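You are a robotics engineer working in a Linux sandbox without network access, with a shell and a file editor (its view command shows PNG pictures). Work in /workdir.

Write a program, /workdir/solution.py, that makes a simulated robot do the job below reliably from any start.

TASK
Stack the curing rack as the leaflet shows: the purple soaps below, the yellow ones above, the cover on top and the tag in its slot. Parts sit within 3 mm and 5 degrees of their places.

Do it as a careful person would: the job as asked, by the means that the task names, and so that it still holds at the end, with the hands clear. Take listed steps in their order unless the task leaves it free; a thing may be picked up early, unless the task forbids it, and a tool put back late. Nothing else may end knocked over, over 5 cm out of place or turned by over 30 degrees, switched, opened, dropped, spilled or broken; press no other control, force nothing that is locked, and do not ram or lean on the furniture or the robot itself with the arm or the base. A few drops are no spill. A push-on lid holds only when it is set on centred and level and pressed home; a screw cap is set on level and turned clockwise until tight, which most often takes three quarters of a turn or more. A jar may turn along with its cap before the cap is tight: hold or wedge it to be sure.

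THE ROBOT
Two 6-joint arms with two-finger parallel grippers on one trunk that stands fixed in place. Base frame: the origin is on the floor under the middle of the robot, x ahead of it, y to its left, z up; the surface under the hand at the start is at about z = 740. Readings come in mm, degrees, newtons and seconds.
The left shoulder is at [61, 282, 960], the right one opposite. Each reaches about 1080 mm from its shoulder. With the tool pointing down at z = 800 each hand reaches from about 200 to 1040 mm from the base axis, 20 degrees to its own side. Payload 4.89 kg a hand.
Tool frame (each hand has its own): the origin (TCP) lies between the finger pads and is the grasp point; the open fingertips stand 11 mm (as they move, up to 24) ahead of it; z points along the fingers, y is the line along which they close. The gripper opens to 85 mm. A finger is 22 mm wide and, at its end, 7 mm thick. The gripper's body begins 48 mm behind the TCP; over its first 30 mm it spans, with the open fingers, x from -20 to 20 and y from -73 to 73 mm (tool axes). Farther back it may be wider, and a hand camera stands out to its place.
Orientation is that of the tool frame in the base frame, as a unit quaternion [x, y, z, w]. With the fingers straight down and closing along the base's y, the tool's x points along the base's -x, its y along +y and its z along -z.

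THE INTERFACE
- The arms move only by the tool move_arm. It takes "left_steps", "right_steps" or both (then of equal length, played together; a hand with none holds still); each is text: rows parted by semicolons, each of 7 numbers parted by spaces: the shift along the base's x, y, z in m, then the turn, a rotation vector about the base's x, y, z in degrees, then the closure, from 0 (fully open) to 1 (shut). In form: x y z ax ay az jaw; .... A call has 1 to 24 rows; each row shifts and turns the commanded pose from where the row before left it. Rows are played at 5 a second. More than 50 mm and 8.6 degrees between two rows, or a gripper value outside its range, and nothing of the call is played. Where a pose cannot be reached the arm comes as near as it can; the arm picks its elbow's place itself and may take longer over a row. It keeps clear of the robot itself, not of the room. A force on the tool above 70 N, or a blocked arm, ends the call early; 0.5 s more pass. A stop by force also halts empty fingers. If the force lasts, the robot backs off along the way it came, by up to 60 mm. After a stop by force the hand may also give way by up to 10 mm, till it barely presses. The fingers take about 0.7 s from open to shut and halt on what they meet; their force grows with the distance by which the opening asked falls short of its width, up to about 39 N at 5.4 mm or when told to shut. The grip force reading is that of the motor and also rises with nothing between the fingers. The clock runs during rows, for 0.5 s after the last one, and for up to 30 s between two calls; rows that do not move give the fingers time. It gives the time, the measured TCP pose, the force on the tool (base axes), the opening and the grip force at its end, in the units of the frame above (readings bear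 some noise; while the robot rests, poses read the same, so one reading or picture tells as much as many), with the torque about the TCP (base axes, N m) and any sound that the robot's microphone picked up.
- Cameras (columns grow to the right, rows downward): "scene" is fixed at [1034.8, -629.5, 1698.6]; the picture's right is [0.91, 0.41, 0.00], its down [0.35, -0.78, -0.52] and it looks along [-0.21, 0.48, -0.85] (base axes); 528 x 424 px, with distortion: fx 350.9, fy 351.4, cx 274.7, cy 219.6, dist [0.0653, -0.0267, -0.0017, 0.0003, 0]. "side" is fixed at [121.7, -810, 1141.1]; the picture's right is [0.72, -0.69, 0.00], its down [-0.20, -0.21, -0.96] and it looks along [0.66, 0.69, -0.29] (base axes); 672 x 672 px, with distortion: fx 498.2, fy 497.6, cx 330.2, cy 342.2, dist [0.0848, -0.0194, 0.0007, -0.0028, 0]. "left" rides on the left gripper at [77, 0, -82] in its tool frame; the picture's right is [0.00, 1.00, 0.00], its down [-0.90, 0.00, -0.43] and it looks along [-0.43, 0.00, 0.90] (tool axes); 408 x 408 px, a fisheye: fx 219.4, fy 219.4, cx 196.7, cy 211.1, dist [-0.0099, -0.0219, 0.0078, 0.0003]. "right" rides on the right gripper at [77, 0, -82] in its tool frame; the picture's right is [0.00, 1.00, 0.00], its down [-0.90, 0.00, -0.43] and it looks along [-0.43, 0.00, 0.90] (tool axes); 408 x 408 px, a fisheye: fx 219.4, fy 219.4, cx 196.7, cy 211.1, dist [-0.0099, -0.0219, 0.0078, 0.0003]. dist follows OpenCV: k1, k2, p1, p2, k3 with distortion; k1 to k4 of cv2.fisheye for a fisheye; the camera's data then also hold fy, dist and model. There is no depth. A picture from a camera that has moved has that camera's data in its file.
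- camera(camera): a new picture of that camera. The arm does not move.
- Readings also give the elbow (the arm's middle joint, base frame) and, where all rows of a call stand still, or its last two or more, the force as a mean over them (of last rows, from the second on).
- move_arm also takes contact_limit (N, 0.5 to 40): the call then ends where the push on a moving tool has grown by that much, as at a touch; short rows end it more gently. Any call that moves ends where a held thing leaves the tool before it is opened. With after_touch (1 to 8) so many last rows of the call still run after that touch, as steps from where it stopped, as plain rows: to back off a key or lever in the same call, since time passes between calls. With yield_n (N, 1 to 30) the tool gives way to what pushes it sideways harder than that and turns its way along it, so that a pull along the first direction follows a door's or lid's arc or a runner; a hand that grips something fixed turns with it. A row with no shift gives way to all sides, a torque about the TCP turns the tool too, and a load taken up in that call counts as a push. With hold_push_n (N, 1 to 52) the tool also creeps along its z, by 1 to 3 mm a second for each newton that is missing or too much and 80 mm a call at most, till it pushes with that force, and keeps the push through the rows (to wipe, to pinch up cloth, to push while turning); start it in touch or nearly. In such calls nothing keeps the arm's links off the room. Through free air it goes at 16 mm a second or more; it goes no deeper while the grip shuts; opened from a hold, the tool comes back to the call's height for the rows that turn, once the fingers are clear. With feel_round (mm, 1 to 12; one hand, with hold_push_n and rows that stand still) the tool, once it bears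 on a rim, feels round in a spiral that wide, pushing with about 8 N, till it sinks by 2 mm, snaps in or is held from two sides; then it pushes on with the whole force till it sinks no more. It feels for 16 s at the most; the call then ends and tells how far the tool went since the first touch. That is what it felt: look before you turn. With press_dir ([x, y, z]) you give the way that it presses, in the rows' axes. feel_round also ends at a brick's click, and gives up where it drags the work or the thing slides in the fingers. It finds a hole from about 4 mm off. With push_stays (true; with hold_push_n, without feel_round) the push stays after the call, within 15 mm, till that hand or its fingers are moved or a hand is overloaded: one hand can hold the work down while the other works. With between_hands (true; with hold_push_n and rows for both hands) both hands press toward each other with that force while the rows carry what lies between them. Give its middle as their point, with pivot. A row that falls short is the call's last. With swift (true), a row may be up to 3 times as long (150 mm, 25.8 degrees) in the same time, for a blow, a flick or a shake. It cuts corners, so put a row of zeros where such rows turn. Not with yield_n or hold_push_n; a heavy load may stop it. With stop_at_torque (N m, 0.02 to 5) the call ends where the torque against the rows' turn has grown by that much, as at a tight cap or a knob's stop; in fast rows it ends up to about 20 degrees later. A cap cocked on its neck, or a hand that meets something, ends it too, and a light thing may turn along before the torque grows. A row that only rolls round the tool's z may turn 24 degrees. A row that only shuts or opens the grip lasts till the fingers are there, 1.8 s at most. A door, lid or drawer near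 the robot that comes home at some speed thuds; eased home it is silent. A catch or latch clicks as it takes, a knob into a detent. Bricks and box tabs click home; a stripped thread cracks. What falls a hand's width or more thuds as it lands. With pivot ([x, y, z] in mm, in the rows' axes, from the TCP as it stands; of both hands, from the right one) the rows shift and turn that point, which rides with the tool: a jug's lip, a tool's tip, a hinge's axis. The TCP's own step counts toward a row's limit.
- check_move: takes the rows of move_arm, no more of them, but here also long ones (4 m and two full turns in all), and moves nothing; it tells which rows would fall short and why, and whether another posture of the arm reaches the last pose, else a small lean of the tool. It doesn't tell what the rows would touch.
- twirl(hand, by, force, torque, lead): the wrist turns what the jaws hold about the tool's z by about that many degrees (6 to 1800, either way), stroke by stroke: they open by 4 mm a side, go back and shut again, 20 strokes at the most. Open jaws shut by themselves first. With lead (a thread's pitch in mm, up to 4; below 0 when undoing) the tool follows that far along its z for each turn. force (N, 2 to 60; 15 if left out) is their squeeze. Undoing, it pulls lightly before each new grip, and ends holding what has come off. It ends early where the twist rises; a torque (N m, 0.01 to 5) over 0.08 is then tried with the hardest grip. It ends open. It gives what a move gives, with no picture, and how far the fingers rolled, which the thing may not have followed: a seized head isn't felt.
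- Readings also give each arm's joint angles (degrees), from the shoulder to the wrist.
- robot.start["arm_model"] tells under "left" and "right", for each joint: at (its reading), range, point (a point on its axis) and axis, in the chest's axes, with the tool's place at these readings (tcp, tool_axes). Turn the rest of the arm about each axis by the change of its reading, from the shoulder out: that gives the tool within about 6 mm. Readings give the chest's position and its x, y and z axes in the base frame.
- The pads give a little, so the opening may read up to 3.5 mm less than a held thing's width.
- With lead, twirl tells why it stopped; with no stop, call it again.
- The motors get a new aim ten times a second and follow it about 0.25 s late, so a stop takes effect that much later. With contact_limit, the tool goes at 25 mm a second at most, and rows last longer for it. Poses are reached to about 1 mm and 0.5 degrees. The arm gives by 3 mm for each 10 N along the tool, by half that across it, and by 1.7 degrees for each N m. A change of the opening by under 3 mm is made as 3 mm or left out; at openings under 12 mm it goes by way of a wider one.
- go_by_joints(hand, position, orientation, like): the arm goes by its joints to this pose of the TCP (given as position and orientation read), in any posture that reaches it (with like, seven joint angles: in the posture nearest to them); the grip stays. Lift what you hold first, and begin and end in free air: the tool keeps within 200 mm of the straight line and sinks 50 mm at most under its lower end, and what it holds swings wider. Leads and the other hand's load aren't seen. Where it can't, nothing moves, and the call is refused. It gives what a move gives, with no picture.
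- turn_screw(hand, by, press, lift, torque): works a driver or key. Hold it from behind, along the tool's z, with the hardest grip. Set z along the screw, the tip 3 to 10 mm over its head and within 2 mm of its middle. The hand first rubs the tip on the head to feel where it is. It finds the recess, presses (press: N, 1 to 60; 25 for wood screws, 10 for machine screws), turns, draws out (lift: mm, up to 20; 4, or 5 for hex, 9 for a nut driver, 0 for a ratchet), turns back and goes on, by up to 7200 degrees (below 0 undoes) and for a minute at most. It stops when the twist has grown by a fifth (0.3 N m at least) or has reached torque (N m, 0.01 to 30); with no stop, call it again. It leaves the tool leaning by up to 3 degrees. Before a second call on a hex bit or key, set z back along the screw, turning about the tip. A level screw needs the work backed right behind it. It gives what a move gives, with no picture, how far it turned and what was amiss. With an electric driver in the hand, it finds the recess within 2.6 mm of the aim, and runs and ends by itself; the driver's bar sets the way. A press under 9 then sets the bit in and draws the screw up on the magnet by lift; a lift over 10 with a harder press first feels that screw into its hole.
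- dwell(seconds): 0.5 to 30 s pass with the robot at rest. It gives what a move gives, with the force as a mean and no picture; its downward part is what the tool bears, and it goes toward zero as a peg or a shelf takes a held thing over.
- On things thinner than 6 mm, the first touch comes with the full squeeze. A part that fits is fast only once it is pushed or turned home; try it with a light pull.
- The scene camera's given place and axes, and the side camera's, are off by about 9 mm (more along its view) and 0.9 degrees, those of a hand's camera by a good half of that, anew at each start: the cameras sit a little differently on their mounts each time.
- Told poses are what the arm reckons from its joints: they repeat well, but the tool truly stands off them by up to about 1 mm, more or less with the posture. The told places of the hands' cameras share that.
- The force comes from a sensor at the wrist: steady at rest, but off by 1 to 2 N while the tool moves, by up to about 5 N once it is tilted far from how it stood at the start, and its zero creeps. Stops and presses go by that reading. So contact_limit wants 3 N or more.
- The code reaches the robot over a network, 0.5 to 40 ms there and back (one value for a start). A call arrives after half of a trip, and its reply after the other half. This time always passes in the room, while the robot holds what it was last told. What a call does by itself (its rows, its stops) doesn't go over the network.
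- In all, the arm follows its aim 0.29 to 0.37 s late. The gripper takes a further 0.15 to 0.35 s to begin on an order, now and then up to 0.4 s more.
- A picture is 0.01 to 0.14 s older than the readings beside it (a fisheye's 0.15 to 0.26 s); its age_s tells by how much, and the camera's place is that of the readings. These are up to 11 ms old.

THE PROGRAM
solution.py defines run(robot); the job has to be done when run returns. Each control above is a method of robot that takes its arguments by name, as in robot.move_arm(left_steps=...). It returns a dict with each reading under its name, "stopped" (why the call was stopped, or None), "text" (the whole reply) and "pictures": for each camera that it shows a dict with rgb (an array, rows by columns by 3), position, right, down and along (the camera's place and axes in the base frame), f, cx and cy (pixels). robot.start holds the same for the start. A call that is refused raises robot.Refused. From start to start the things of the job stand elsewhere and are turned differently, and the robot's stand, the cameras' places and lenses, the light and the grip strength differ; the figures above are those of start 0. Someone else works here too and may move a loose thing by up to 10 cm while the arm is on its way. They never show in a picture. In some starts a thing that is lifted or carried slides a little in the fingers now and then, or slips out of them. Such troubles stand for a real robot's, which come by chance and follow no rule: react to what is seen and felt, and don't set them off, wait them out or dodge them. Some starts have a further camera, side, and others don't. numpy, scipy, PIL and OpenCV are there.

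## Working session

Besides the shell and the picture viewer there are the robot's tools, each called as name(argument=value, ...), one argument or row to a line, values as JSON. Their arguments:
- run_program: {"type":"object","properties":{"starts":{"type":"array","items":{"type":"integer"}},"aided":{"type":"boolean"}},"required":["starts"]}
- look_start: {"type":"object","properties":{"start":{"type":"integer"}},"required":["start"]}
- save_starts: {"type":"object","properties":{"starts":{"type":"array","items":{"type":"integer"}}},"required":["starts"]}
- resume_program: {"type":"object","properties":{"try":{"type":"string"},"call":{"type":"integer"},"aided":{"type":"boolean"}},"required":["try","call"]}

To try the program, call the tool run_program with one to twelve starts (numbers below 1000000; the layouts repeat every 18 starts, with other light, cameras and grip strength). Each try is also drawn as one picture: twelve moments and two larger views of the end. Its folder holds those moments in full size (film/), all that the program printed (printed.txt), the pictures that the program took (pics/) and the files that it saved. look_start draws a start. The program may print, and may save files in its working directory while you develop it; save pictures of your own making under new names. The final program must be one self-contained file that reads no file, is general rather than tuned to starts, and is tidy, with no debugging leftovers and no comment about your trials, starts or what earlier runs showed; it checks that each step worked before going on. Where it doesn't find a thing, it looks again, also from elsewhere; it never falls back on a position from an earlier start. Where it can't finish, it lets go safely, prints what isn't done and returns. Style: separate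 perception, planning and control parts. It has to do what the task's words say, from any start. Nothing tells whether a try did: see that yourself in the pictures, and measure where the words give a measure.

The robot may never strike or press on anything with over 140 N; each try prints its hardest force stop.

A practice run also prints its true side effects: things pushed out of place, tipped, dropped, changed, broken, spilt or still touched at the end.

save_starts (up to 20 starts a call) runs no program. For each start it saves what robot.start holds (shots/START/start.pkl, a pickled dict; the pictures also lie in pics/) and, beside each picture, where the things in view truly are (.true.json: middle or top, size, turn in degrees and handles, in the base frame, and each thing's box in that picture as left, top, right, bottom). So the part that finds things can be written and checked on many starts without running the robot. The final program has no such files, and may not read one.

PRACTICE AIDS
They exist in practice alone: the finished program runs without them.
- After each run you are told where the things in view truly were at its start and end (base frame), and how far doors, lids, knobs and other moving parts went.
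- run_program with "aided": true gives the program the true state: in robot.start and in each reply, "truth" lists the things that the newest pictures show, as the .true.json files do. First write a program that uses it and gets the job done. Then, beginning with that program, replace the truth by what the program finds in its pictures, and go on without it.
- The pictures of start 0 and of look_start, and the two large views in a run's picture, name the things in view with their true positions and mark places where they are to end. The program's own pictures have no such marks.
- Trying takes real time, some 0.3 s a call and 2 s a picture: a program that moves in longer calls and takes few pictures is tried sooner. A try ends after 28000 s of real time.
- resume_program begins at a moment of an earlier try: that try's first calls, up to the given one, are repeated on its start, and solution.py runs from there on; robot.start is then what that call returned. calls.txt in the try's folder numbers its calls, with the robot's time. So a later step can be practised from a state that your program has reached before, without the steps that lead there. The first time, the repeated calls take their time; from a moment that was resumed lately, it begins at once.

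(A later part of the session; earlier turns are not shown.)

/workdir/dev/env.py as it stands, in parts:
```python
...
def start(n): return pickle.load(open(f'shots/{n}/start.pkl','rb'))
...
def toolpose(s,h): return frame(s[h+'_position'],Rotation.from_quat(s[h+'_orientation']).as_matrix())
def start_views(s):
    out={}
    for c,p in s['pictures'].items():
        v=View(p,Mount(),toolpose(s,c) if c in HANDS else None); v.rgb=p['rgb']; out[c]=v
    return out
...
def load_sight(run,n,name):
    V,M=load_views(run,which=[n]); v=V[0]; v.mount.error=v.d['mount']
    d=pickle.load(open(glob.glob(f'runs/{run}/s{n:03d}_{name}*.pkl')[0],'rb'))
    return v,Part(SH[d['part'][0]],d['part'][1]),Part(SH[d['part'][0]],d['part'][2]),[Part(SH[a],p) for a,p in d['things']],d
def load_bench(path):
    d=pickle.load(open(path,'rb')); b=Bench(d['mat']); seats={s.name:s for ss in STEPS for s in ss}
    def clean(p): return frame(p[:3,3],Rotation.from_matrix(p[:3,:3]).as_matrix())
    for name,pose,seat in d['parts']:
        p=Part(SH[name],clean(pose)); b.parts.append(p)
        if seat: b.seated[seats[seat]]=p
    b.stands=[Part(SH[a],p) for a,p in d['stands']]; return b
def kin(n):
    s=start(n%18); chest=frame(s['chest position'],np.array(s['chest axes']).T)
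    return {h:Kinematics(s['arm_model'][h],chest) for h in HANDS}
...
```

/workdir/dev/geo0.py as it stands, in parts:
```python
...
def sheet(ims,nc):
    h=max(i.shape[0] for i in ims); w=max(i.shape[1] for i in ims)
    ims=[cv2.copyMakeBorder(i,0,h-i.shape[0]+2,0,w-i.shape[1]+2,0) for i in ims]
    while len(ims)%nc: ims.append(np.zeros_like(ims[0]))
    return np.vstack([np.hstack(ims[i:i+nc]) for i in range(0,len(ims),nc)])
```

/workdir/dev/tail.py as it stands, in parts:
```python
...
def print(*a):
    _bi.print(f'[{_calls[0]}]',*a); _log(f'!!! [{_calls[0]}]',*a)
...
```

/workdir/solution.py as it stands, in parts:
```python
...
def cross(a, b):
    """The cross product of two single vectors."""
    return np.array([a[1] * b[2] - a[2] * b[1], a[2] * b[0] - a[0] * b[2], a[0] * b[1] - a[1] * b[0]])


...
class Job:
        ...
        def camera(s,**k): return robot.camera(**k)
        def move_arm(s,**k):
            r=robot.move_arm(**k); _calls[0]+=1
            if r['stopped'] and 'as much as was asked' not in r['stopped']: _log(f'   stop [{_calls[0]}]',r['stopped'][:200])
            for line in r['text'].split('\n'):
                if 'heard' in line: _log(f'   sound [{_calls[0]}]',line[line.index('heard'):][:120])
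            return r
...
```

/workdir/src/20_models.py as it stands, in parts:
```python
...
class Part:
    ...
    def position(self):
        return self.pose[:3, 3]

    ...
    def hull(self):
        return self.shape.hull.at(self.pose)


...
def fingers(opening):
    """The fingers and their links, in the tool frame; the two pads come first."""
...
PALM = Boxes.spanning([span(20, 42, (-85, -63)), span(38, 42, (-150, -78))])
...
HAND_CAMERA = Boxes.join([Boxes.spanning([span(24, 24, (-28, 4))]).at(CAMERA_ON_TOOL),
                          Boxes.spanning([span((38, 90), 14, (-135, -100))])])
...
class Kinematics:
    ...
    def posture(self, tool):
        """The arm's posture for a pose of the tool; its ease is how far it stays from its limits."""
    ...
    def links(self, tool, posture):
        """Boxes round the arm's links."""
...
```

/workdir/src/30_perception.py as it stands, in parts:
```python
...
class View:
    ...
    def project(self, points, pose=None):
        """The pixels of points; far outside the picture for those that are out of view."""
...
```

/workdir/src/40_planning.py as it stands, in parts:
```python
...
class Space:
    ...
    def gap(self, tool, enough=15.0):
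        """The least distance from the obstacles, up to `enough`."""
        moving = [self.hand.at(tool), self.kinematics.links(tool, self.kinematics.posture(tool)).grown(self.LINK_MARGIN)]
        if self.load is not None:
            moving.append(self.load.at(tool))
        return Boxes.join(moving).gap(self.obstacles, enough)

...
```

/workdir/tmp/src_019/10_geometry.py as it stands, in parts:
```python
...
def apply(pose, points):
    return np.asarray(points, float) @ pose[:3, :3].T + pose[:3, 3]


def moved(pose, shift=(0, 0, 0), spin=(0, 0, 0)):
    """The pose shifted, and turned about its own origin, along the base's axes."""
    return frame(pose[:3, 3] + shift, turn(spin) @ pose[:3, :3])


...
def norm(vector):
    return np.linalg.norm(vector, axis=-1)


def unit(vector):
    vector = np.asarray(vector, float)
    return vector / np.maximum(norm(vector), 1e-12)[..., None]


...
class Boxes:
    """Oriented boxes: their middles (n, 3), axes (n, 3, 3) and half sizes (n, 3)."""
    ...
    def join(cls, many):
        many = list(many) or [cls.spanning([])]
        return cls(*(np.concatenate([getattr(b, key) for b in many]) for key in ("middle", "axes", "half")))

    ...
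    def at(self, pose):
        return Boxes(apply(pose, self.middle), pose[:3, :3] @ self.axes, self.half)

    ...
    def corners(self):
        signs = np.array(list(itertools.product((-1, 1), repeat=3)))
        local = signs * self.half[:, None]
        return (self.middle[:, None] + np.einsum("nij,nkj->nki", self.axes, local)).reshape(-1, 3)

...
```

run_program(
  starts=[43,44,45,46,48,49],
)

```text
start 43: the program ran to its end; ended at 1560 s after 623 calls; force stops 0; side effects: none; picture: runs/025_start43/film.png
truly, at the start (base frame, mm): curing rack base middle [754.0, 35.0, 766.0], turned -90.0 degrees; fresh lavender soap middle [721.0, 197.0, 778.0], turned -99.0 degrees; rack post middle [630.0, 130.0, 795.0], turned -90.0 degrees; fresh lavender soap middle [715.0, 262.0, 762.0], turned -174.0 degrees; rack post middle [630.0, 185.0, 795.0], turned -90.0 degrees; fresh lavender soap middle [718.0, 335.0, 778.0], turned -89.0 degrees; rack post middle [630.0, 240.0, 795.0], turned -90.0 degrees; fresh lavender soap middle [743.0, 438.0, 762.0], turned 102.0 degrees; rack post middle [630.0, 295.0, 795.0], turned -90.0 degrees; fresh lemongrass soap middle [677.0, -327.0, 762.0], turned -174.0 degrees; rack post middle [630.0, -60.0, 795.0], turned -90.0 degrees; fresh lemongrass soap middle [701.0, -185.0, 762.0], turned -174.0 degrees; rack post middle [630.0, -115.0, 795.0], turned -90.0 degrees; fresh lemongrass soap middle [585.0, -314.0, 761.0], turned -180.0 degrees; rack post middle [630.0, -170.0, 795.0], turned -90.0 degrees; fresh lemongrass soap middle [729.0, -399.0, 761.0], turned -90.0 degrees
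truly, at the end (base frame, mm): curing rack base middle [754.0, 35.0, 766.0], turned -90.0 degrees; fresh lavender soap middle [754.0, 60.0, 800.0], turned -89.0 degrees; rack post middle [701.0, 154.0, 818.0], turned -90.0 degrees; fresh lavender soap middle [755.0, 12.0, 800.0], turned 90.0 degrees; rack post middle [810.0, 154.0, 818.0], turned -74.0 degrees; fresh lavender soap middle [756.0, 108.0, 800.0], turned -90.0 degrees; rack post middle [702.0, 154.0, 912.0], turned -72.0 degrees; fresh lavender soap middle [755.0, -37.0, 800.0], turned 90.0 degrees; rack post middle [809.0, 154.0, 912.0], turned -105.0 degrees; fresh lemongrass soap middle [755.0, 60.0, 894.0], turned -90.0 degrees; rack post middle [702.0, -82.0, 818.0], turned -89.0 degrees; fresh lemongrass soap middle [755.0, 109.0, 894.0], turned -90.0 degrees; rack post middle [809.0, -82.0, 818.0], turned -105.0 degrees; fresh lemongrass soap middle [755.0, 12.0, 894.0], turned -90.0 degrees; rack post middle [701.0, -81.0, 912.0], turned -90.0 degrees; fresh lemongrass soap middle [756.0, -35.0, 894.0], turned -90.0 degrees
[65] Trouble: the tag slipped out of the fingers.
[623] The rack is stacked.

start 44: the program ran to its end; ended at 1639 s after 634 calls; force stops 0; side effects: none; picture: runs/025_start44/film.png
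truly, at the start (base frame, mm): curing rack base middle [804.0, -15.0, 766.0], turned -90.0 degrees; fresh lavender soap middle [628.0, 37.0, 759.0], turned -180.0 degrees; rack post middle [680.0, 80.0, 795.0], turned -90.0 degrees; fresh lavender soap middle [771.0, 204.0, 762.0], turned -177.0 degrees; rack post middle [680.0, 135.0, 795.0], turned -90.0 degrees; fresh lavender soap middle [768.0, 285.0, 778.0], turned -89.0 degrees; rack post middle [680.0, 190.0, 795.0], turned -90.0 degrees; fresh lavender soap middle [769.0, 376.0, 762.0], turned 91.0 degrees; rack post middle [680.0, 245.0, 795.0], turned -90.0 degrees; fresh lemongrass soap middle [765.0, -178.0, 762.0], turned -177.0 degrees; rack post middle [680.0, -110.0, 795.0], turned -90.0 degrees; fresh lemongrass soap middle [628.0, -346.0, 760.0], turned -180.0 degrees; rack post middle [680.0, -165.0, 795.0], turned -90.0 degrees; fresh lemongrass soap middle [751.0, -261.0, 762.0], turned -177.0 degrees; rack post middle [680.0, -220.0, 795.0], turned -90.0 degrees; fresh lemongrass soap middle [710.0, -399.0, 762.0], turned -158.0 degrees
truly, at the end (base frame, mm): curing rack base middle [804.0, -15.0, 766.0], turned -90.0 degrees; fresh lavender soap middle [804.0, 9.0, 800.0], turned -89.0 degrees; rack post middle [751.0, 103.0, 818.0], turned -74.0 degrees; fresh lavender soap middle [805.0, -39.0, 800.0], turned 90.0 degrees; rack post middle [859.0, 103.0, 818.0], turned -75.0 degrees; fresh lavender soap middle [805.0, 57.0, 800.0], turned -90.0 degrees; rack post middle [680.0, 190.0, 795.0], turned -90.0 degrees; fresh lavender soap middle [805.0, -87.0, 800.0], turned -90.0 degrees; rack post middle [680.0, 245.0, 795.0], turned -90.0 degrees; fresh lemongrass soap middle [765.0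, -178.0, 762.0], turned -177.0 degrees; rack post middle [751.0, -133.0, 818.0], turned -105.0 degrees; fresh lemongrass soap middle [805.0, 58.0, 894.0], turned 90.0 degrees; rack post middle [859.0, -133.0, 818.0], turned -105.0 degrees; fresh lemongrass soap middle [805.0, 9.0, 894.0], turned -90.0 degrees; rack post middle [680.0, -220.0, 795.0], turned -90.0 degrees; fresh lemongrass soap middle [805.0, -88.0, 894.0], turned -90.0 degrees
[353] Trouble: the yellow soap is not where it was.
[435] Trouble: the right hand was stopped: stopped in row 7 (right hand): the force on the tool changed by as much as was asked; the commanded pose now lies on the row's line, as far along as the tool got.
[473] Trouble: the right hand was stopped: stopped in row 7 (right hand): the force on the tool changed by as much as was asked; the commanded pose now lies on the row's line, as far along as the tool got.
[514] Trouble: the right hand was stopped: stopped in row 7 (right hand): the force on the tool changed by as much as was asked; the commanded pose now lies on the row's line, as far along as the tool got.
[552] Trouble: the right hand was stopped: stopped in row 6 (right hand): the force on the tool changed by as much as was asked; the commanded pose now lies on the row's line, as far along as the tool got.
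[593] Trouble: the right hand was stopped: stopped in row 7 (right hand): the force on the tool changed by as much as was asked; the commanded pose now lies on the row's line, as far along as the tool got.
[631] Trouble: the right hand was stopped: stopped in row 7 (right hand): the force on the tool changed by as much as was asked; the commanded pose now lies on the row's line, as far along as the tool got.
[634] Not done: yellow soap 2, upper post 1, upper post 2, upper post 3, upper post 4, cover.

start 45: the program ran to its end; ended at 2240 s after 931 calls; force stops 0; side effects: none; picture: runs/025_start45/film.png
truly, at the start (base frame, mm): curing rack base middle [838.0, -27.0, 766.0], turned -90.0 degrees; fresh lavender soap middle [781.0, 260.0, 762.0], turned 176.0 degrees; rack post middle [714.0, 68.0, 795.0], turned -90.0 degrees; fresh lavender soap middle [753.0, 412.0, 760.0], turned 90.0 degrees; rack post middle [714.0, 123.0, 795.0], turned -90.0 degrees; fresh lavender soap middle [822.0, 405.0, 762.0], turned 90.0 degrees; rack post middle [715.0, 178.0, 795.0], turned -90.0 degrees; fresh lavender soap middle [804.0, 333.0, 778.0], turned -93.0 degrees; rack post middle [715.0, 233.0, 795.0], turned -90.0 degrees; fresh lemongrass soap middle [800.0, -207.0, 778.0], turned -87.0 degrees; rack post middle [713.0, -122.0, 795.0], turned -90.0 degrees; fresh lemongrass soap middle [800.0, -267.0, 778.0], turned -92.0 degrees; rack post middle [713.0, -177.0, 795.0], turned -90.0 degrees; fresh lemongrass soap middle [745.0, -446.0, 762.0], turned -95.0 degrees; rack post middle [712.0, -232.0, 795.0], turned -90.0 degrees; fresh lemongrass soap middle [729.0, -358.0, 762.0], turned 176.0 degrees
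truly, at the end (base frame, mm): curing rack base middle [837.0, -27.0, 766.0], turned -90.0 degrees; fresh lavender soap middle [838.0, -99.0, 800.0], turned 90.0 degrees; rack post middle [784.0, 91.0, 818.0], turned -76.0 degrees; fresh lavender soap middle [836.0, -3.0, 800.0], turned 91.0 degrees; rack post middle [892.0, 92.0, 818.0], turned -120.0 degrees; fresh lavender soap middle [838.0, -50.0, 800.0], turned -90.0 degrees; rack post middle [784.0, 91.0, 912.0], turned -75.0 degrees; fresh lavender soap middle [838.0, 45.0, 800.0], turned -91.0 degrees; rack post middle [891.0, 91.0, 912.0], turned -105.0 degrees; fresh lemongrass soap middle [837.0, -51.0, 894.0], turned -90.0 degrees; rack post middle [783.0, -144.0, 818.0], turned -105.0 degrees; fresh lemongrass soap middle [838.0, -98.0, 894.0], turned -90.0 degrees; rack post middle [891.0, -144.0, 818.0], turned -61.0 degrees; fresh lemongrass soap middle [838.0, 45.0, 894.0], turned -90.0 degrees; rack post middle [784.0, -145.0, 912.0], turned -106.0 degrees; fresh lemongrass soap middle [838.0, -2.0, 894.0], turned -90.0 degrees
[400] Trouble: the yellow soap is not where it was.
[438] Trouble: the yellow soap is not where it was.
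[496] Trouble: the yellow soap is not where it was.
[532] Trouble: the yellow soap is not where it was.
[694] Trouble: the seat of yellow soap 1 is not filled as it should be.
[754] Trouble: the seat of yellow soap 1 is not filled as it should be.
[812] Trouble: the seat of yellow soap 1 is not filled as it should be.
[871] Trouble: the seat of yellow soap 1 is not filled as it should be.
[929] Trouble: the seat of yellow soap 1 is not filled as it should be.
[931] Not done: yellow soap 1, cover.

start 46: the program ran to its end; ended at 1513 s after 604 calls; force stops 0; side effects: none; picture: runs/025_start46/film.png
truly, at the start (base frame, mm): curing rack base middle [804.0, 35.0, 766.0], turned -90.0 degrees; fresh lavender soap middle [652.0, 393.0, 762.0], turned -166.0 degrees; rack post middle [680.0, 130.0, 795.0], turned -90.0 degrees; fresh lavender soap middle [794.0, 254.0, 762.0], turned -178.0 degrees; rack post middle [680.0, 185.0, 795.0], turned -90.0 degrees; fresh lavender soap middle [768.0, 335.0, 778.0], turned -89.0 degrees; rack post middle [680.0, 240.0, 795.0], turned -90.0 degrees; fresh lavender soap middle [792.0, 429.0, 762.0], turned 99.0 degrees; rack post middle [680.0, 295.0, 795.0], turned -90.0 degrees; fresh lemongrass soap middle [768.0, -145.0, 778.0], turned -87.0 degrees; rack post middle [680.0, -60.0, 795.0], turned -90.0 degrees; fresh lemongrass soap middle [734.0, -231.0, 762.0], turned -178.0 degrees; rack post middle [680.0, -115.0, 795.0], turned -90.0 degrees; fresh lemongrass soap middle [666.0, -343.0, 762.0], turned 175.0 degrees; rack post middle [680.0, -170.0, 795.0], turned -90.0 degrees; fresh lemongrass soap middle [768.0, -376.0, 762.0], turned -86.0 degrees
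truly, at the end (base frame, mm): curing rack base middle [804.0, 35.0, 766.0], turned -90.0 degrees; fresh lavender soap middle [805.0, 10.0, 800.0], turned 91.0 degrees; rack post middle [751.0, 152.0, 818.0], turned -74.0 degrees; fresh lavender soap middle [805.0, 58.0, 800.0], turned 90.0 degrees; rack post middle [859.0, 152.0, 818.0], turned -75.0 degrees; fresh lavender soap middle [805.0, 107.0, 800.0], turned -90.0 degrees; rack post middle [750.0, 152.0, 912.0], turned -74.0 degrees; fresh lavender soap middle [806.0, -38.0, 800.0], turned -90.0 degrees; rack post middle [859.0, 153.0, 912.0], turned -105.0 degrees; fresh lemongrass soap middle [806.0, -38.0, 894.0], turned -90.0 degrees; rack post middle [752.0, -84.0, 818.0], turned -90.0 degrees; fresh lemongrass soap middle [806.0, 106.0, 894.0], turned -90.0 degrees; rack post middle [860.0, -84.0, 818.0], turned -106.0 degrees; fresh lemongrass soap middle [806.0, 58.0, 894.0], turned -89.0 degrees; rack post middle [753.0, -85.0, 912.0], turned -105.0 degrees; fresh lemongrass soap middle [806.0, 10.0, 894.0], turned -90.0 degrees
[332] Trouble: the right hand was stopped: stopped in row 14 (right hand): the force on the tool changed by as much as was asked; the commanded pose now lies on the row's line, as far along as the tool got.
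[604] The rack is stacked.

start 48: the program ran to its end; ended at 1408 s after 573 calls; force stops 0; side effects: none; picture: runs/025_start48/film.png
truly, at the start (base frame, mm): curing rack base middle [804.0, -51.0, 766.0], turned -91.0 degrees; fresh lavender soap middle [779.0, 173.0, 762.0], turned 176.0 degrees; rack post middle [680.0, 46.0, 795.0], turned -91.0 degrees; fresh lavender soap middle [638.0, 306.0, 761.0], turned 179.0 degrees; rack post middle [681.0, 101.0, 795.0], turned -91.0 degrees; fresh lavender soap middle [771.0, 250.0, 778.0], turned -90.0 degrees; rack post middle [682.0, 156.0, 795.0], turned -91.0 degrees; fresh lavender soap middle [780.0, 333.0, 762.0], turned 176.0 degrees; rack post middle [682.0, 211.0, 795.0], turned -91.0 degrees; fresh lemongrass soap middle [765.0, -230.0, 778.0], turned -88.0 degrees; rack post middle [678.0, -144.0, 795.0], turned -91.0 degrees; fresh lemongrass soap middle [665.0, -442.0, 762.0], turned -174.0 degrees; rack post middle [678.0, -199.0, 795.0], turned -91.0 degrees; fresh lemongrass soap middle [703.0, -358.0, 762.0], turned 176.0 degrees; rack post middle [677.0, -254.0, 795.0], turned -91.0 degrees; fresh lemongrass soap middle [776.0, -473.0, 762.0], turned -82.0 degrees
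truly, at the end (base frame, mm): curing rack base middle [804.0, -51.0, 766.0], turned -91.0 degrees; fresh lavender soap middle [804.0, -74.0, 800.0], turned 89.0 degrees; rack post middle [752.0, 68.0, 818.0], turned -91.0 degrees; fresh lavender soap middle [804.0, -26.0, 800.0], turned 90.0 degrees; rack post middle [860.0, 67.0, 818.0], turned -121.0 degrees; fresh lavender soap middle [804.0, 22.0, 800.0], turned -90.0 degrees; rack post middle [752.0, 68.0, 912.0], turned -75.0 degrees; fresh lavender soap middle [804.0, -123.0, 800.0], turned 89.0 degrees; rack post middle [860.0, 67.0, 912.0], turned -106.0 degrees; fresh lemongrass soap middle [805.0, -123.0, 894.0], turned 89.0 degrees; rack post middle [750.0, -168.0, 818.0], turned -106.0 degrees; fresh lemongrass soap middle [807.0, 22.0, 894.0], turned -91.0 degrees; rack post middle [857.0, -169.0, 818.0], turned -106.0 degrees; fresh lemongrass soap middle [806.0, -27.0, 894.0], turned -91.0 degrees; rack post middle [750.0, -168.0, 912.0], turned -109.0 degrees; fresh lemongrass soap middle [805.0, -75.0, 894.0], turned -91.0 degrees
[314] Trouble: the right hand was stopped: stopped in row 14 (right hand): the force on the tool changed by as much as was asked; the commanded pose now lies on the row's line, as far along as the tool got.
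[573] The rack is stacked.

start 49: the program ran to its end; ended at 1792 s after 761 calls; force stops 0; side effects: none; picture: runs/025_start49/film.png
truly, at the start (base frame, mm): curing rack base middle [809.0, 33.0, 766.0], turned -89.0 degrees; fresh lavender soap middle [654.0, 385.0, 762.0], turned -178.0 degrees; rack post middle [682.0, 125.0, 795.0], turned -89.0 degrees; fresh lavender soap middle [753.0, 211.0, 762.0], turned 172.0 degrees; rack post middle [681.0, 180.0, 795.0], turned -89.0 degrees; fresh lavender soap middle [763.0, 362.0, 762.0], turned 172.0 degrees; rack post middle [680.0, 235.0, 795.0], turned -89.0 degrees; fresh lavender soap middle [763.0, 461.0, 762.0], turned 91.0 degrees; rack post middle [678.0, 290.0, 795.0], turned -89.0 degrees; fresh lemongrass soap middle [777.0, -148.0, 778.0], turned -86.0 degrees; rack post middle [687.0, -65.0, 795.0], turned -89.0 degrees; fresh lemongrass soap middle [643.0, -257.0, 760.0], turned -179.0 degrees; rack post middle [688.0, -120.0, 795.0], turned -89.0 degrees; fresh lemongrass soap middle [773.0, -248.0, 762.0], turned 172.0 degrees; rack post middle [690.0, -175.0, 795.0], turned -89.0 degrees; fresh lemongrass soap middle [795.0, -362.0, 762.0], turned -76.0 degrees
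truly, at the end (base frame, mm): curing rack base middle [809.0, 34.0, 766.0], turned -89.0 degrees; fresh lavender soap middle [809.0, 58.0, 800.0], turned 91.0 degrees; rack post middle [753.0, 151.0, 818.0], turned -74.0 degrees; fresh lavender soap middle [808.0, 106.0, 800.0], turned 90.0 degrees; rack post middle [861.0, 153.0, 818.0], turned -73.0 degrees; fresh lavender soap middle [810.0, -38.0, 800.0], turned -88.0 degrees; rack post middle [754.0, 151.0, 912.0], turned -77.0 degrees; fresh lavender soap middle [809.0, 10.0, 800.0], turned 91.0 degrees; rack post middle [861.0, 154.0, 912.0], turned -103.0 degrees; fresh lemongrass soap middle [812.0, -38.0, 894.0], turned -88.0 degrees; rack post middle [758.0, -85.0, 818.0], turned -89.0 degrees; fresh lemongrass soap middle [807.0, 107.0, 894.0], turned 91.0 degrees; rack post middle [759.0, -84.0, 912.0], turned -105.0 degrees; fresh lemongrass soap middle [810.0, 11.0, 894.0], turned -89.0 degrees; rack post middle [866.0, -82.0, 912.0], turned -87.0 degrees; fresh lemongrass soap middle [809.0, 59.0, 894.0], turned -89.0 degrees
[273] Trouble: the post slipped out of the fingers.
[363] Trouble: the right hand was stopped: stopped in row 14 (right hand): the force on the tool changed by as much as was asked; the commanded pose now lies on the row's line, as far along as the tool got.
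[671] Trouble: the cover does not go in.
[761] The rack is stacked.
```

```bash
cd /workdir && cat dev/brief.sh && dev/brief.sh 025_start44 | cut -c1-190 | sed -n '/^move \[3[0-9][0-9]/,$p' | head -90
```

```text
#!/bin/bash
# brief log: moves, slides, failed lowers, troubles
for r in "$@"; do echo "== $r"; grep -E "^(move|!!!|stock|calib|end|   (lost|new|shifted|stop|sound))|SLID|False|gone\?" runs/$r/log.txt | sed -E 's/ +/ /g; s/\[ /[/g; s/ cpu[0-9]+//' | cut -c1-150; done
move [302] t959 yellow soap [709. -398. 762.] yellow soap 1 right 80.0 [-0.43 -0.56 -0.71] [0. 0.71 -0.71]
 v81 hand yellow soap: e0.72 c0.84 n101 SLID [-0.3 -0. 3.9] [0. -0.09 -0. ]
move [326] t1032 yellow soap [751. -260. 761.] yellow soap 3 right 80.0 [0.05 0.7 -0.71] [0. 0.71 -0.71]
move [348] t1098 yellow soap [628. -345. 759.] yellow soap 2 right 80.0 [0.88 0.2 -0.42] [0. 0.57 -0.82]
!!! [353] Trouble: the yellow soap is not where it was.
stock [388] v91-104 lacking {} stands 9
move [388] t1176 yellow soap [628. -345. 759.] None right 58.0 [0.18 -0.01 -0.98] [0. -0. -1.]
 v107 hand yellow soap: e0.79 c0.79 n153 SLID [-1.38 -0. -0.09] [-0. -0.11 0. ]
move [403] t1222 yellow soap [667. -398. 762.] yellow soap 4 left 80.0 [0.35 -0.61 -0.71] [-0. -0.71 -0.71]
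move [426] t1291 yellow soap [765. -177. 762.] None right 80.0 [0. 0. -1.] [0. -0. -1.]
!!! [435] Trouble: the right hand was stopped: stopped in row 7 (right hand): the force on the tool changed by as much as was asked; the commanded pos
stock [466] v115-126 lacking {} stands 9
move [466] t1384 yellow soap [765. -178. 762.] None right 80.0 [0. 0. -1.] [0. -0. -1.]
!!! [473] Trouble: the right hand was stopped: stopped in row 7 (right hand): the force on the tool changed by as much as was asked; the commanded pos
stock [507] v129-142 lacking {} stands 9
move [507] t1487 yellow soap [765. -177. 762.] None right 80.0 [0. 0. -1.] [0. -0. -1.]
!!! [514] Trouble: the right hand was stopped: stopped in row 7 (right hand): the force on the tool changed by as much as was asked; the commanded pos
stock [545] v145-156 lacking {} stands 9
move [545] t1578 yellow soap [765. -177. 761.] None right 80.0 [0.01 0.01 -1. ] [0. -0. -1.]
!!! [552] Trouble: the right hand was stopped: stopped in row 6 (right hand): the force on the tool changed by as much as was asked; the commanded pos
stock [586] v159-172 lacking {} stands 9
move [586] t1666 yellow soap [764. -177. 762.] None right 80.0 [0. 0. -1.] [0. -0. -1.]
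!!! [593] Trouble: the right hand was stopped: stopped in row 7 (right hand): the force on the tool changed by as much as was asked; the commanded pos
stock [624] v175-186 lacking {} stands 9
move [624] t1755 yellow soap [765. -178. 762.] None right 80.0 [-0. 0. -1.] [0. -0. -1.]
!!! [631] Trouble: the right hand was stopped: stopped in row 7 (right hand): the force on the tool changed by as much as was asked; the commanded pos
!!! [634] Not done: yellow soap 2, upper post 1, upper post 2, upper post 3, upper post 4, cover.
end 634 1784
```

View /workdir/runs/025_start44/film.png

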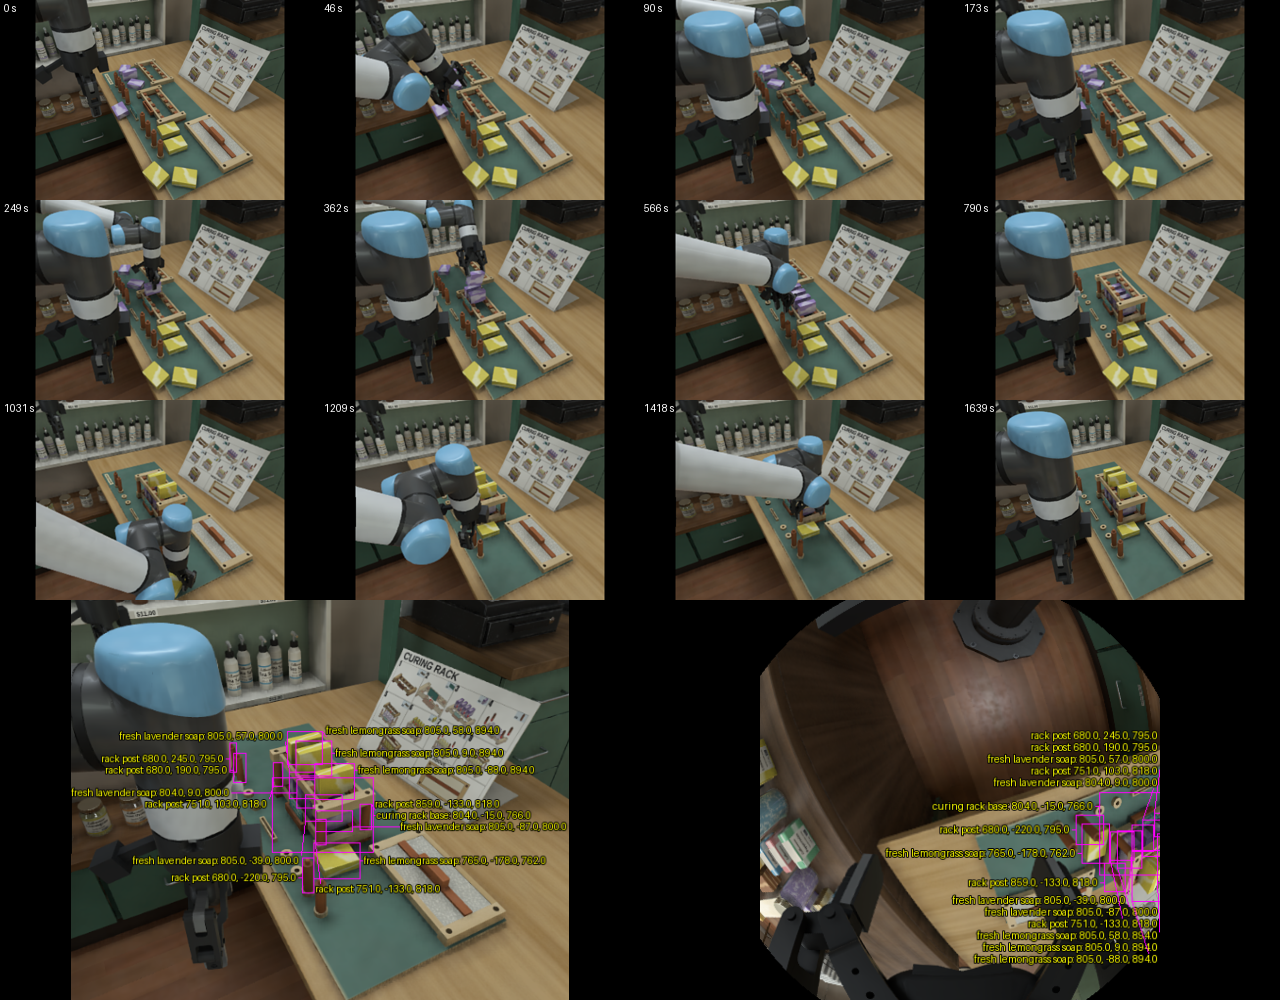

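```bash
cd /workdir && ls runs/025_start44 | grep -v -E '^[vspbr][0-9]{3}' ; sed -n '432,437p' runs/025_start44/calls.txt | cut -c1-700; grep -B6 -A2 "^!!! \[435\]" runs/025_start44/log.txt | cut -c1-200; for r in 46:332 48:314 49:363; do grep -B8 -A1 "^!!! \[${r#*:}\]" runs/025_start${r%:*}/log.txt | grep -v review | cut -c1-200; done
```

```text
calls.txt
film
film.png
log.txt
pics
printed.txt
solution.py
432 1118.5 s camera
433 1121.6 s move_arm
434 1121.7 s camera
435 1123.6 s move_arm
436 1126.1 s move_arm
437 1131.6 s move_arm
     v111 tray: e0.85 c0.94 n395 [-0.07  0.14  0.01] [ 0.    0.   -0.03]
   lower [0. 0. 0.] True at [ 0.24  0.01 -0.03] [-3.5 -0.3 -2.4] w 80.0
     v112 yellow soap: e0.72 c0.74 n144 [-0.13  0.6  -0.07] [-0.1  -0.01 -0.13]
move [426] t1291 yellow soap [ 765. -177.  762.] None right 80.0 [ 0.  0. -1.] [ 0. -0. -1.] cpu6
     v113 yellow soap: e0.88 c0.83 n197 [ 0.47 -0.05 -0.17] [0.  0.  0.2]
     v114 yellow soap: e0.81 c0.84 n197 [-0.02  0.68 -0.19] [-0.01 -0.   -0.12]
!!! [435] Trouble: the right hand was stopped: stopped in row 7 (right hand): the force on the tool changed by as much as was asked; the commanded pose now lies on the row's line, as far along as the 
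review v115 [] y1 e0.88 c0.79 n470 0.8/0.2 | y3 e0.83 c0.80 n805 0.9/0.6 | y4 e0.87 c0.83 n795 0.6/0.7
stock [466] v115-126 lacking {} stands 9
     v83 tray: e0.75 c0.91 n569 [-0.07  0.18  0.1 ] [-0.02 -0.17 -0.05]
     v83 hand tray: e0.75 c0.90 n569 
     v83 base: e0.61 c0.84 n137 [ 0.2  -0.58  0.  ] [ 0.   -0.    0.05]
   lower [0. 0. 0.] True at [ 0.36 -0.02  0.15] [-0.7  0.   2.8] w 25.7
     v84 tray: e0.81 c0.90 n709 [ 0.58  0.15 -0.05] [-0.13 -0.06  0.19]
move [323] t1014 yellow soap [ 769. -148.  776.] yellow soap 1 right 80.0 [ 0.01 -0.01 -1.  ] [ 0.  0. -1.] cpu3
     v85 yellow soap: e0.81 c0.84 n197 [0.11 1.67 0.07] [0.02 0.01 0.85]
     v86 yellow soap: e0.91 c0.81 n197 [0.16 0.29 0.1 ] [0.03 0.02 0.01]
!!! [332] Trouble: the right hand was stopped: stopped in row 14 (right hand): the force on the tool changed by as much as was asked; the commanded pose now lies on the row's line, as far along as the
     v78 tray: e0.75 c0.89 n583 [-0.27  0.87 -0.25] [-0.04 -0.04 -0.03]
     v78 hand tray: e0.75 c0.86 n585 
     v78 base: e0.73 c0.81 n152 [-0.03 -0.85 -0.  ] [-0.    0.   -0.13]
   lower [0. 0. 0.] True at [ 0.39 -0.45  0.33] [0.3 0.1 4.3] w 25.6
     v79 tray: e0.86 c0.87 n683 [ 1.   -0.06  0.12] [-0.03 -0.15  0.05]
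move [306] t920 yellow soap [ 766. -231.  777.] yellow soap 4 right 80.0 [ 0.   -0.02 -1.  ] [ 0.  0. -1.] cpu3
     v80 yellow soap: e0.85 c0.85 n197 [ 0.18  1.35 -0.01] [0.05 0.01 0.66]
     v81 yellow soap: e0.87 c0.85 n197 [-0.16 -0.    0.02] [ 0.05  0.02 -0.14]
!!! [314] Trouble: the right hand was stopped: stopped in row 14 (right hand): the force on the tool changed by as much as was asked; the commanded pose now lies on the row's line, as far along as the
     v97 tray: e0.74 c0.89 n485 [ 0.15 -0.25  0.19] [-0.04 -0.09 -0.06]
     v97 hand tray: e0.76 c0.89 n487 
     v97 base: e0.76 c0.45 n173 [ 0.07 -0.28  0.01] [ 0.   -0.    0.09]
   lower [0. 0. 0.] True at [0.35 0.06 0.41] [-0.6  0.2  3. ] w 25.5
     v98 tray: e0.82 c0.91 n660 [0.17 0.14 0.11] [-0.09 -0.11  0.05]
move [355] t1073 yellow soap [ 777. -148.  778.] yellow soap 1 right 80.0 [ 0. -0. -1.] [ 0. -0. -1.] cpu3
     v99 yellow soap: e0.81 c0.86 n197 [ 0.   -0.17 -0.12] [-0.01 -0.    0.58]
     v100 yellow soap: e0.88 c0.85 n197 [-0.17  0.16 -0.14] [-0.02 -0.   -0.03]
!!! [363] Trouble: the right hand was stopped: stopped in row 14 (right hand): the force on the tool changed by as much as was asked; the commanded pose now lies on the row's line, as far along as the
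```

```bash
cd /workdir && cat dev/show.py; cat > dev/t31.py <<'E'
exec(open('dev/env.py').read())
for run,n,pn,row in (('025_start44',114,113,7),('025_start46',86,85,14),('025_start48',81,80,14),('025_start49',100,99,14)):
    v,before,after,things,d=load_sight(run,n,'yellow'); b=load_bench(f'runs/{run}/p{pn:03d}.pkl'); K=kin(int(run[-2:]))['right']
    T=v.tool; print(run,T[:3,3].round(1),'x',T[:3,0].round(2),'soap',after.position.round(1),'open',v.d['opening'])
    names=[];bs=[]
    for p in things:
        for i in range(len(p.shape.hull.half)): names.append(f'{p.shape.name}{p.position.round()}#{i}'); bs.append(p.hull()[i:i+1])
    for dz in (4*row-10,4*row-4):
        Tt=moved(T,-dz*Z); H=Boxes.join([fingers(85),PALM,HAND_CAMERA]).at(Tt); H=Boxes.join([H,K.links(Tt,K.posture(Tt))])
        res=sorted((H[j:j+1].gap(bx,40),j,nm) for j in range(len(H.half)) for nm,bx in zip(names,bs))[:4]
        print('  ',dz,[(round(a,1),j,nm) for a,j,nm in res])
E
python3 dev/t31.py; python3 dev/show.py 2 200 025_start44:114:yellow 025_start46:86:yellow
```

```text
# show.py scale radius run:n:name ...   (red = prior, green = fitted)
exec(open('dev/env.py').read())
sc=float(sys.argv[1]); r=int(sys.argv[2]); ims=[]
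for a in sys.argv[3:]:
    run,n,name=a.split(':'); v,p0,p1,oth,d=load_sight(run,int(n),name)
    g_=min(2.5,130/np.median(v.rgb.max(2)))
    im=cv2.resize(np.clip(v.rgb[...,::-1]*g_,0,255).astype(np.uint8),None,fx=sc,fy=sc,interpolation=cv2.INTER_CUBIC)
    for p,col in ((p0,(0,0,255)),(p1,(0,255,0))):
        loc=visible_edges(p,v,oth)[0]
        for u in v.project(apply(p.pose,loc)): cv2.circle(im,tuple(np.rint((u+.5)*sc-.5).astype(int)),int(sc>=3),col,-1)
    if r:
        c=(v.project(p1.position[None])[0]*sc).astype(int); R=int(r*sc); im=cv2.copyMakeBorder(im,R,R,R,R,0)[c[1]:c[1]+2*R,c[0]:c[0]+2*R].copy()
    cv2.putText(im,a[4:],(4,14),0,.45,(0,255,255),1); ims.append(im)
cv2.imwrite('tmp/a.png',g.sheet(ims,min(len(ims),max(1,1400//ims[0].shape[1]))))
025_start44 [ 764.6 -189.1  807.9] x [-0.06 -1.    0.  ] soap [ 765.  -176.4  761.6] open 85.1
   18 [(np.float64(4.5), 10, 'post[ 679. -219.  795.]#0'), (np.float64(5.6), 13, 'tray[805. -14. 853.]#0'), (np.float64(9.8), 10, 'post[ 679. -219.  795.]#2'), (np.float64(10.5), 5, 'post[ 679. -219.  795.]#0')]
   24 [(np.float64(4.5), 10, 'post[ 679. -219.  795.]#0'), (np.float64(5.6), 13, 'tray[805. -14. 853.]#0'), (np.float64(9.0), 13, 'post[ 751. -132.  818.]#0'), (np.float64(9.8), 10, 'post[ 679. -219.  795.]#2')]
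025_start46 [ 768.8 -146.2  838.2] x [ 0.05 -1.    0.02] soap [ 769.2 -145.9  776.4] open 85.0
   46 [(np.float64(3.3), 10, 'post[ 680. -172.  795.]#0'), (np.float64(5.4), 5, 'post[ 680. -172.  795.]#0'), (np.float64(8.2), 10, 'post[ 680. -172.  795.]#2'), (np.float64(8.8), 13, 'tray[805.  34. 853.]#0')]
   52 [(np.float64(3.0), 10, 'post[ 680. -172.  795.]#0'), (np.float64(5.4), 5, 'post[ 680. -172.  795.]#0'), (np.float64(8.6), 10, 'post[ 680. -172.  795.]#2'), (np.float64(8.7), 13, 'tray[805.  34. 853.]#0')]
025_start48 [ 766.3 -229.7  837.7] x [ 0.05 -1.    0.02] soap [ 766.3 -229.7  776.7] open 84.7
   46 [(np.float64(3.4), 10, 'post[ 678. -255.  795.]#0'), (np.float64(5.6), 5, 'post[ 678. -255.  795.]#0'), (np.float64(6.8), 13, 'tray[804. -51. 853.]#2'), (np.float64(8.5), 10, 'post[ 678. -255.  795.]#2')]
   52 [(np.float64(3.2), 10, 'post[ 678. -255.  795.]#0'), (np.float64(5.6), 5, 'post[ 678. -255.  795.]#0'), (np.float64(6.6), 13, 'tray[804. -51. 853.]#2'), (np.float64(8.8), 10, 'post[ 678. -255.  795.]#2')]
025_start49 [ 777.1 -147.7  838.6] x [ 0.09 -1.   -0.  ] soap [ 777.  -148.3  777.7] open 85.0
   46 [(np.float64(4.0), 10, 'post[ 688. -121.  795.]#0'), (np.float64(4.2), 10, 'post[ 690. -175.  795.]#0'), (np.float64(5.3), 5, 'post[ 690. -175.  795.]#0'), (np.float64(8.2), 10, 'post[ 690. -175.  795.]#2')]
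   52 [(np.float64(2.9), 10, 'post[ 690. -175.  795.]#0'), (np.float64(3.8), 10, 'post[ 688. -121.  795.]#0'), (np.float64(5.3), 5, 'post[ 690. -175.  795.]#0'), (np.float64(8.5), 10, 'post[ 690. -175.  795.]#2')]
```

```bash
cd /workdir && cat > dev/t32.py <<'E'
exec(open('dev/env.py').read())
ims=[]
for n in (0,3,5,7,8,9,10):
    s=start(n)
    if 'side' not in s['pictures']: continue
    V=start_views(s); v=V['side']; T=toolpose(s,'right'); sc=4
    im=cv2.resize(np.clip(v.rgb[...,::-1]*2.2,0,255).astype(np.uint8),None,fx=sc,fy=sc,interpolation=cv2.INTER_CUBIC); raw=im.copy()
    for c in Boxes.join([fingers(85),PALM,HAND_CAMERA]).at(T).corners().reshape(-1,8,3):
        cv2.polylines(im,[cv2.convexHull(np.int32((v.project(c)+.5)*sc))],True,(0,255,0),1)
    c=(v.project(apply(T,[(0,0,-90)]))[0]*sc).astype(int); R=330
    ims+=[cv2.copyMakeBorder(i,R,R,R,R,0)[c[1]:c[1]+2*R,c[0]:c[0]+2*R] for i in (raw,im)]
    print(n,T[:3,:3].T@unit(T[:3,3]-v.eye),norm(T[:3,3]-v.eye))
    if len(ims)==4: break
cv2.imwrite('tmp/a.png',g.sheet(ims,2))
E
python3 dev/t32.py
```

```text
0 [-0.76  0.63  0.15] 738.6588996282384
3 [-0.57  0.81  0.13] 743.8182977044864
```

View /workdir/tmp/a.png

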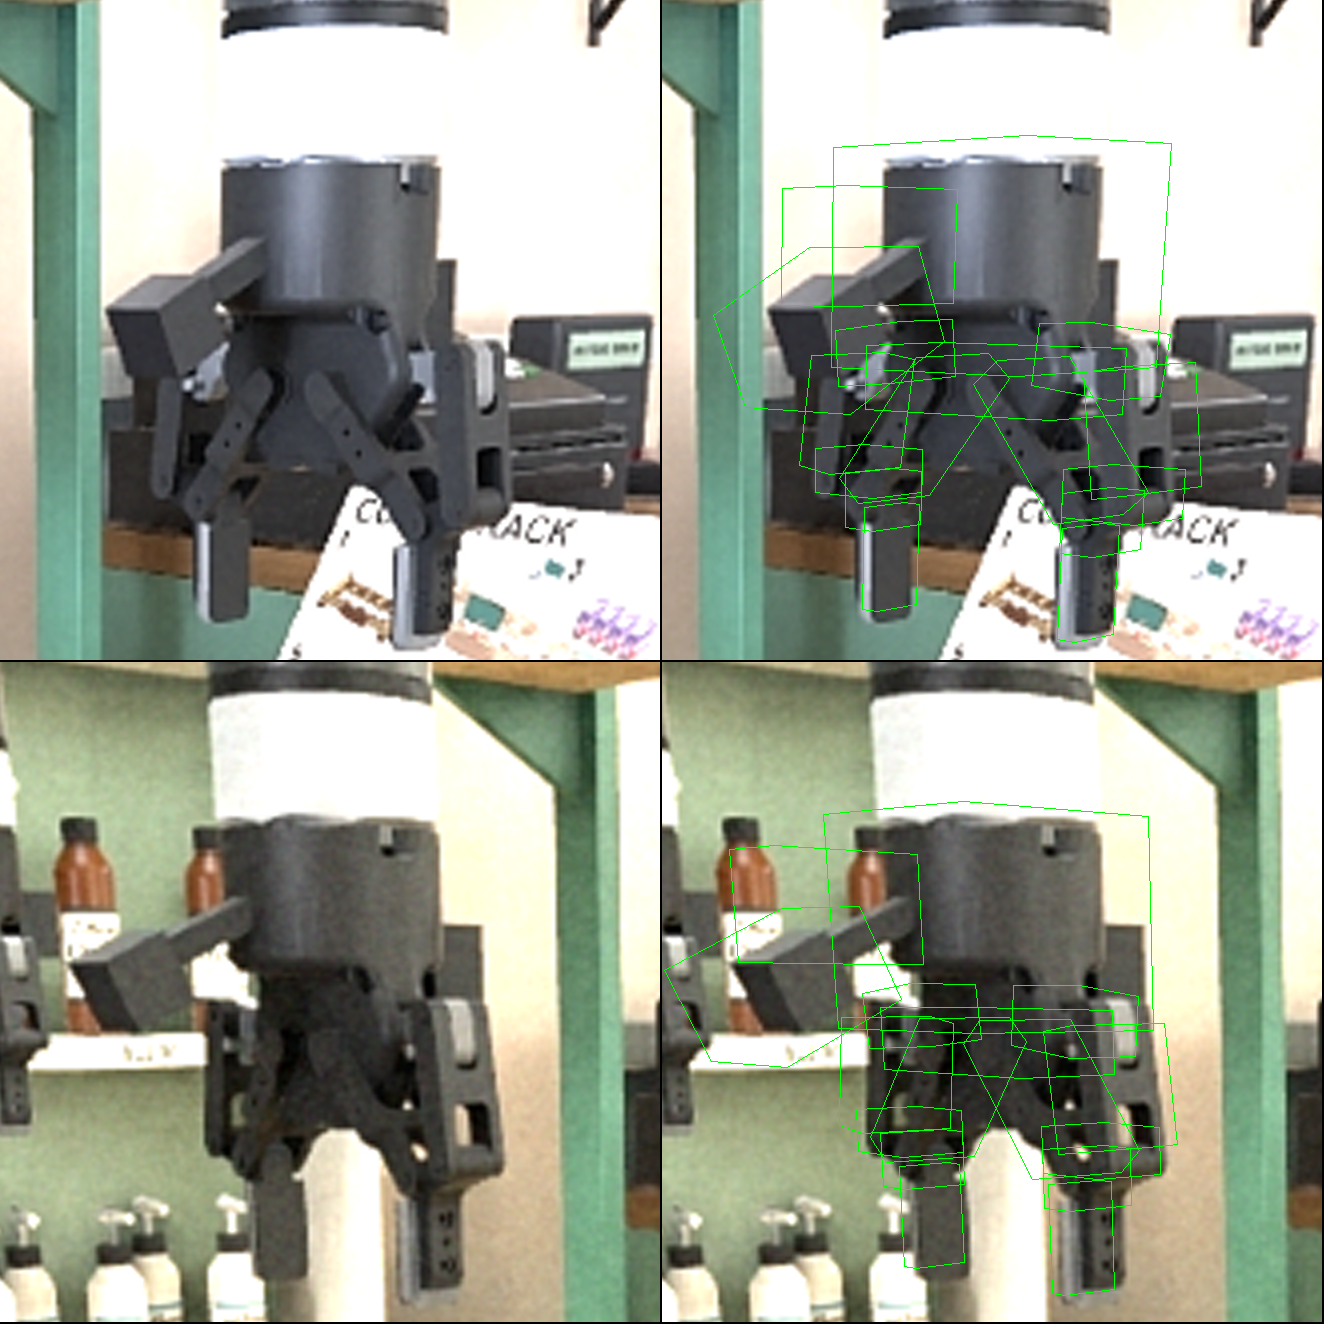

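```bash
cd /workdir && sed -n '328,333p' runs/025_start46/calls.txt && cat > dev/e6.py <<'E'
import numpy as np
from scipy.spatial.transform import Rotation
np.set_printoptions(suppress=True,precision=2,linewidth=200)
def run(robot):
    def mv(d,n=1,**k):
        row=' '.join(f'{v/1000/n:.6f}' for v in d)+' 0 0 0 0'
        return robot.move_arm(right_steps=';'.join([row]*n+['0 0 0 0 0 0 0']*2),**k)
    def rd():
        r=robot.dwell(seconds=0.5); return np.array(r['right_position']),np.array(r['right_ft_force']),np.array(r['right_ft_torque']),r['right_grip_width']
    p0,f0,t0,w=rd(); print('start',p0,f0,t0)
    p=p0
    for k,off in enumerate([(0,0),(0,-3),(0,-6),(0,-10),(0,3),(1.5,0),(-1.5,0)]):
        goal=p0+[*off,-30]; mv(goal-p,4)
        p,f0,t0,w=rd()
        r=mv((0,0,-32),16,contact_limit=6); p,f,t,w=rd(); F,T=f-f0,(t-t0)*1000
        print(off,'stopped' if r['stopped'] else 'free',p-p0,'F',F,'T',T,'w',w,'point',np.cross(F,T)/(F@F))
        if k==0:
            for c in ('scene','right','left','side'):
                try: robot.camera(camera=c)
                except robot.Refused: pass
        mv((0,0,p0[2]-30-p[2]),4); p=rd()[0]
E
cp dev/e6.py solution.py
```

```text
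328 842.8 s move_arm
329 842.8 s camera
330 844.8 s move_arm
331 844.8 s camera
332 848.1 s move_arm
333 850.4 s move_arm
```

resume_program(
  try="025_start46",
  call=330,
)

```text
start 46: the program ran to its end; ended at 916 s after 47 calls; force stops 0; side effects: none; picture: runs/026_start46/film.png
truly, at the start (base frame, mm): curing rack base middle [804.0, 35.0, 766.0], turned -90.0 degrees; fresh lavender soap middle [652.0, 393.0, 762.0], turned -166.0 degrees; rack post middle [680.0, 130.0, 795.0], turned -90.0 degrees; fresh lavender soap middle [794.0, 254.0, 762.0], turned -178.0 degrees; rack post middle [680.0, 185.0, 795.0], turned -90.0 degrees; fresh lavender soap middle [768.0, 335.0, 778.0], turned -89.0 degrees; rack post middle [680.0, 240.0, 795.0], turned -90.0 degrees; fresh lavender soap middle [792.0, 429.0, 762.0], turned 99.0 degrees; rack post middle [680.0, 295.0, 795.0], turned -90.0 degrees; fresh lemongrass soap middle [768.0, -145.0, 778.0], turned -87.0 degrees; rack post middle [680.0, -60.0, 795.0], turned -90.0 degrees; fresh lemongrass soap middle [734.0, -231.0, 762.0], turned -178.0 degrees; rack post middle [680.0, -115.0, 795.0], turned -90.0 degrees; fresh lemongrass soap middle [666.0, -343.0, 762.0], turned 175.0 degrees; rack post middle [680.0, -170.0, 795.0], turned -90.0 degrees; fresh lemongrass soap middle [768.0, -376.0, 762.0], turned -86.0 degrees
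truly, at the end (base frame, mm): curing rack base middle [804.0, 35.0, 766.0], turned -90.0 degrees; fresh lavender soap middle [805.0, 10.0, 800.0], turned 91.0 degrees; rack post middle [751.0, 152.0, 818.0], turned -74.0 degrees; fresh lavender soap middle [805.0, 58.0, 800.0], turned 90.0 degrees; rack post middle [859.0, 153.0, 818.0], turned -75.0 degrees; fresh lavender soap middle [805.0, 107.0, 800.0], turned -90.0 degrees; rack post middle [680.0, 240.0, 795.0], turned -90.0 degrees; fresh lavender soap middle [806.0, -38.0, 800.0], turned -90.0 degrees; rack post middle [680.0, 295.0, 795.0], turned -90.0 degrees; fresh lemongrass soap middle [768.0, -145.0, 778.0], turned -87.0 degrees; rack post middle [752.0, -83.0, 818.0], turned -90.0 degrees; fresh lemongrass soap middle [734.0, -231.0, 762.0], turned -178.0 degrees; rack post middle [860.0, -83.0, 818.0], turned -106.0 degrees; fresh lemongrass soap middle [666.0, -343.0, 762.0], turned 175.0 degrees; rack post middle [680.0, -170.0, 795.0], turned -90.0 degrees; fresh lemongrass soap middle [768.0, -376.0, 762.0], turned -86.0 degrees
start [ 768.7 -146.1  838. ] [ 0.   0.  -0.5] [-0.01 -0.02  0.05]
(0, 0) stopped [  1.   -0.7 -43.4] F [-0.3  0.1 -0.5] T [-10.  10.  40.] w 85.0 point [25.71 48.57 -5.71]
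(0, -3) stopped [ -0.2  -2.4 -43.4] F [0.1 0.  0.3] T [20. 30. 10.] w 85.0 point [-90.  50.  30.]
(0, -6) free [ -0.5  -5.8 -62.1] F [-0.5  0.6  0.6] T [-80. -60.  30.] w 85.0 point [ 55.67 -34.02  80.41]
(0, -10) free [  0.2 -10.4 -61.6] F [ 0.1 -0.5 -0.1] T [70. 40. 20.] w 85.0 point [-22.22 -33.33 144.44]
(0, 3) stopped [  0.8   4.2 -43.7] F [-0.5 -0.5  2. ] T [ 80. -10.  20.] w 85.0 point [ 2.22 37.78 10.  ]
(1.5, 0) stopped [  2.4  -0.2 -43.5] F [-0.5  0.5  0.7] T [-30. -70.  10.] w 85.0 point [ 54.55 -16.16  50.51]
(-1.5, 0) stopped [ -2.3  -0.1 -43.6] F [-1.2  0.1  1.2] T [ -10. -140.   30.] w 85.0 point [59.17  8.3  58.48]
```

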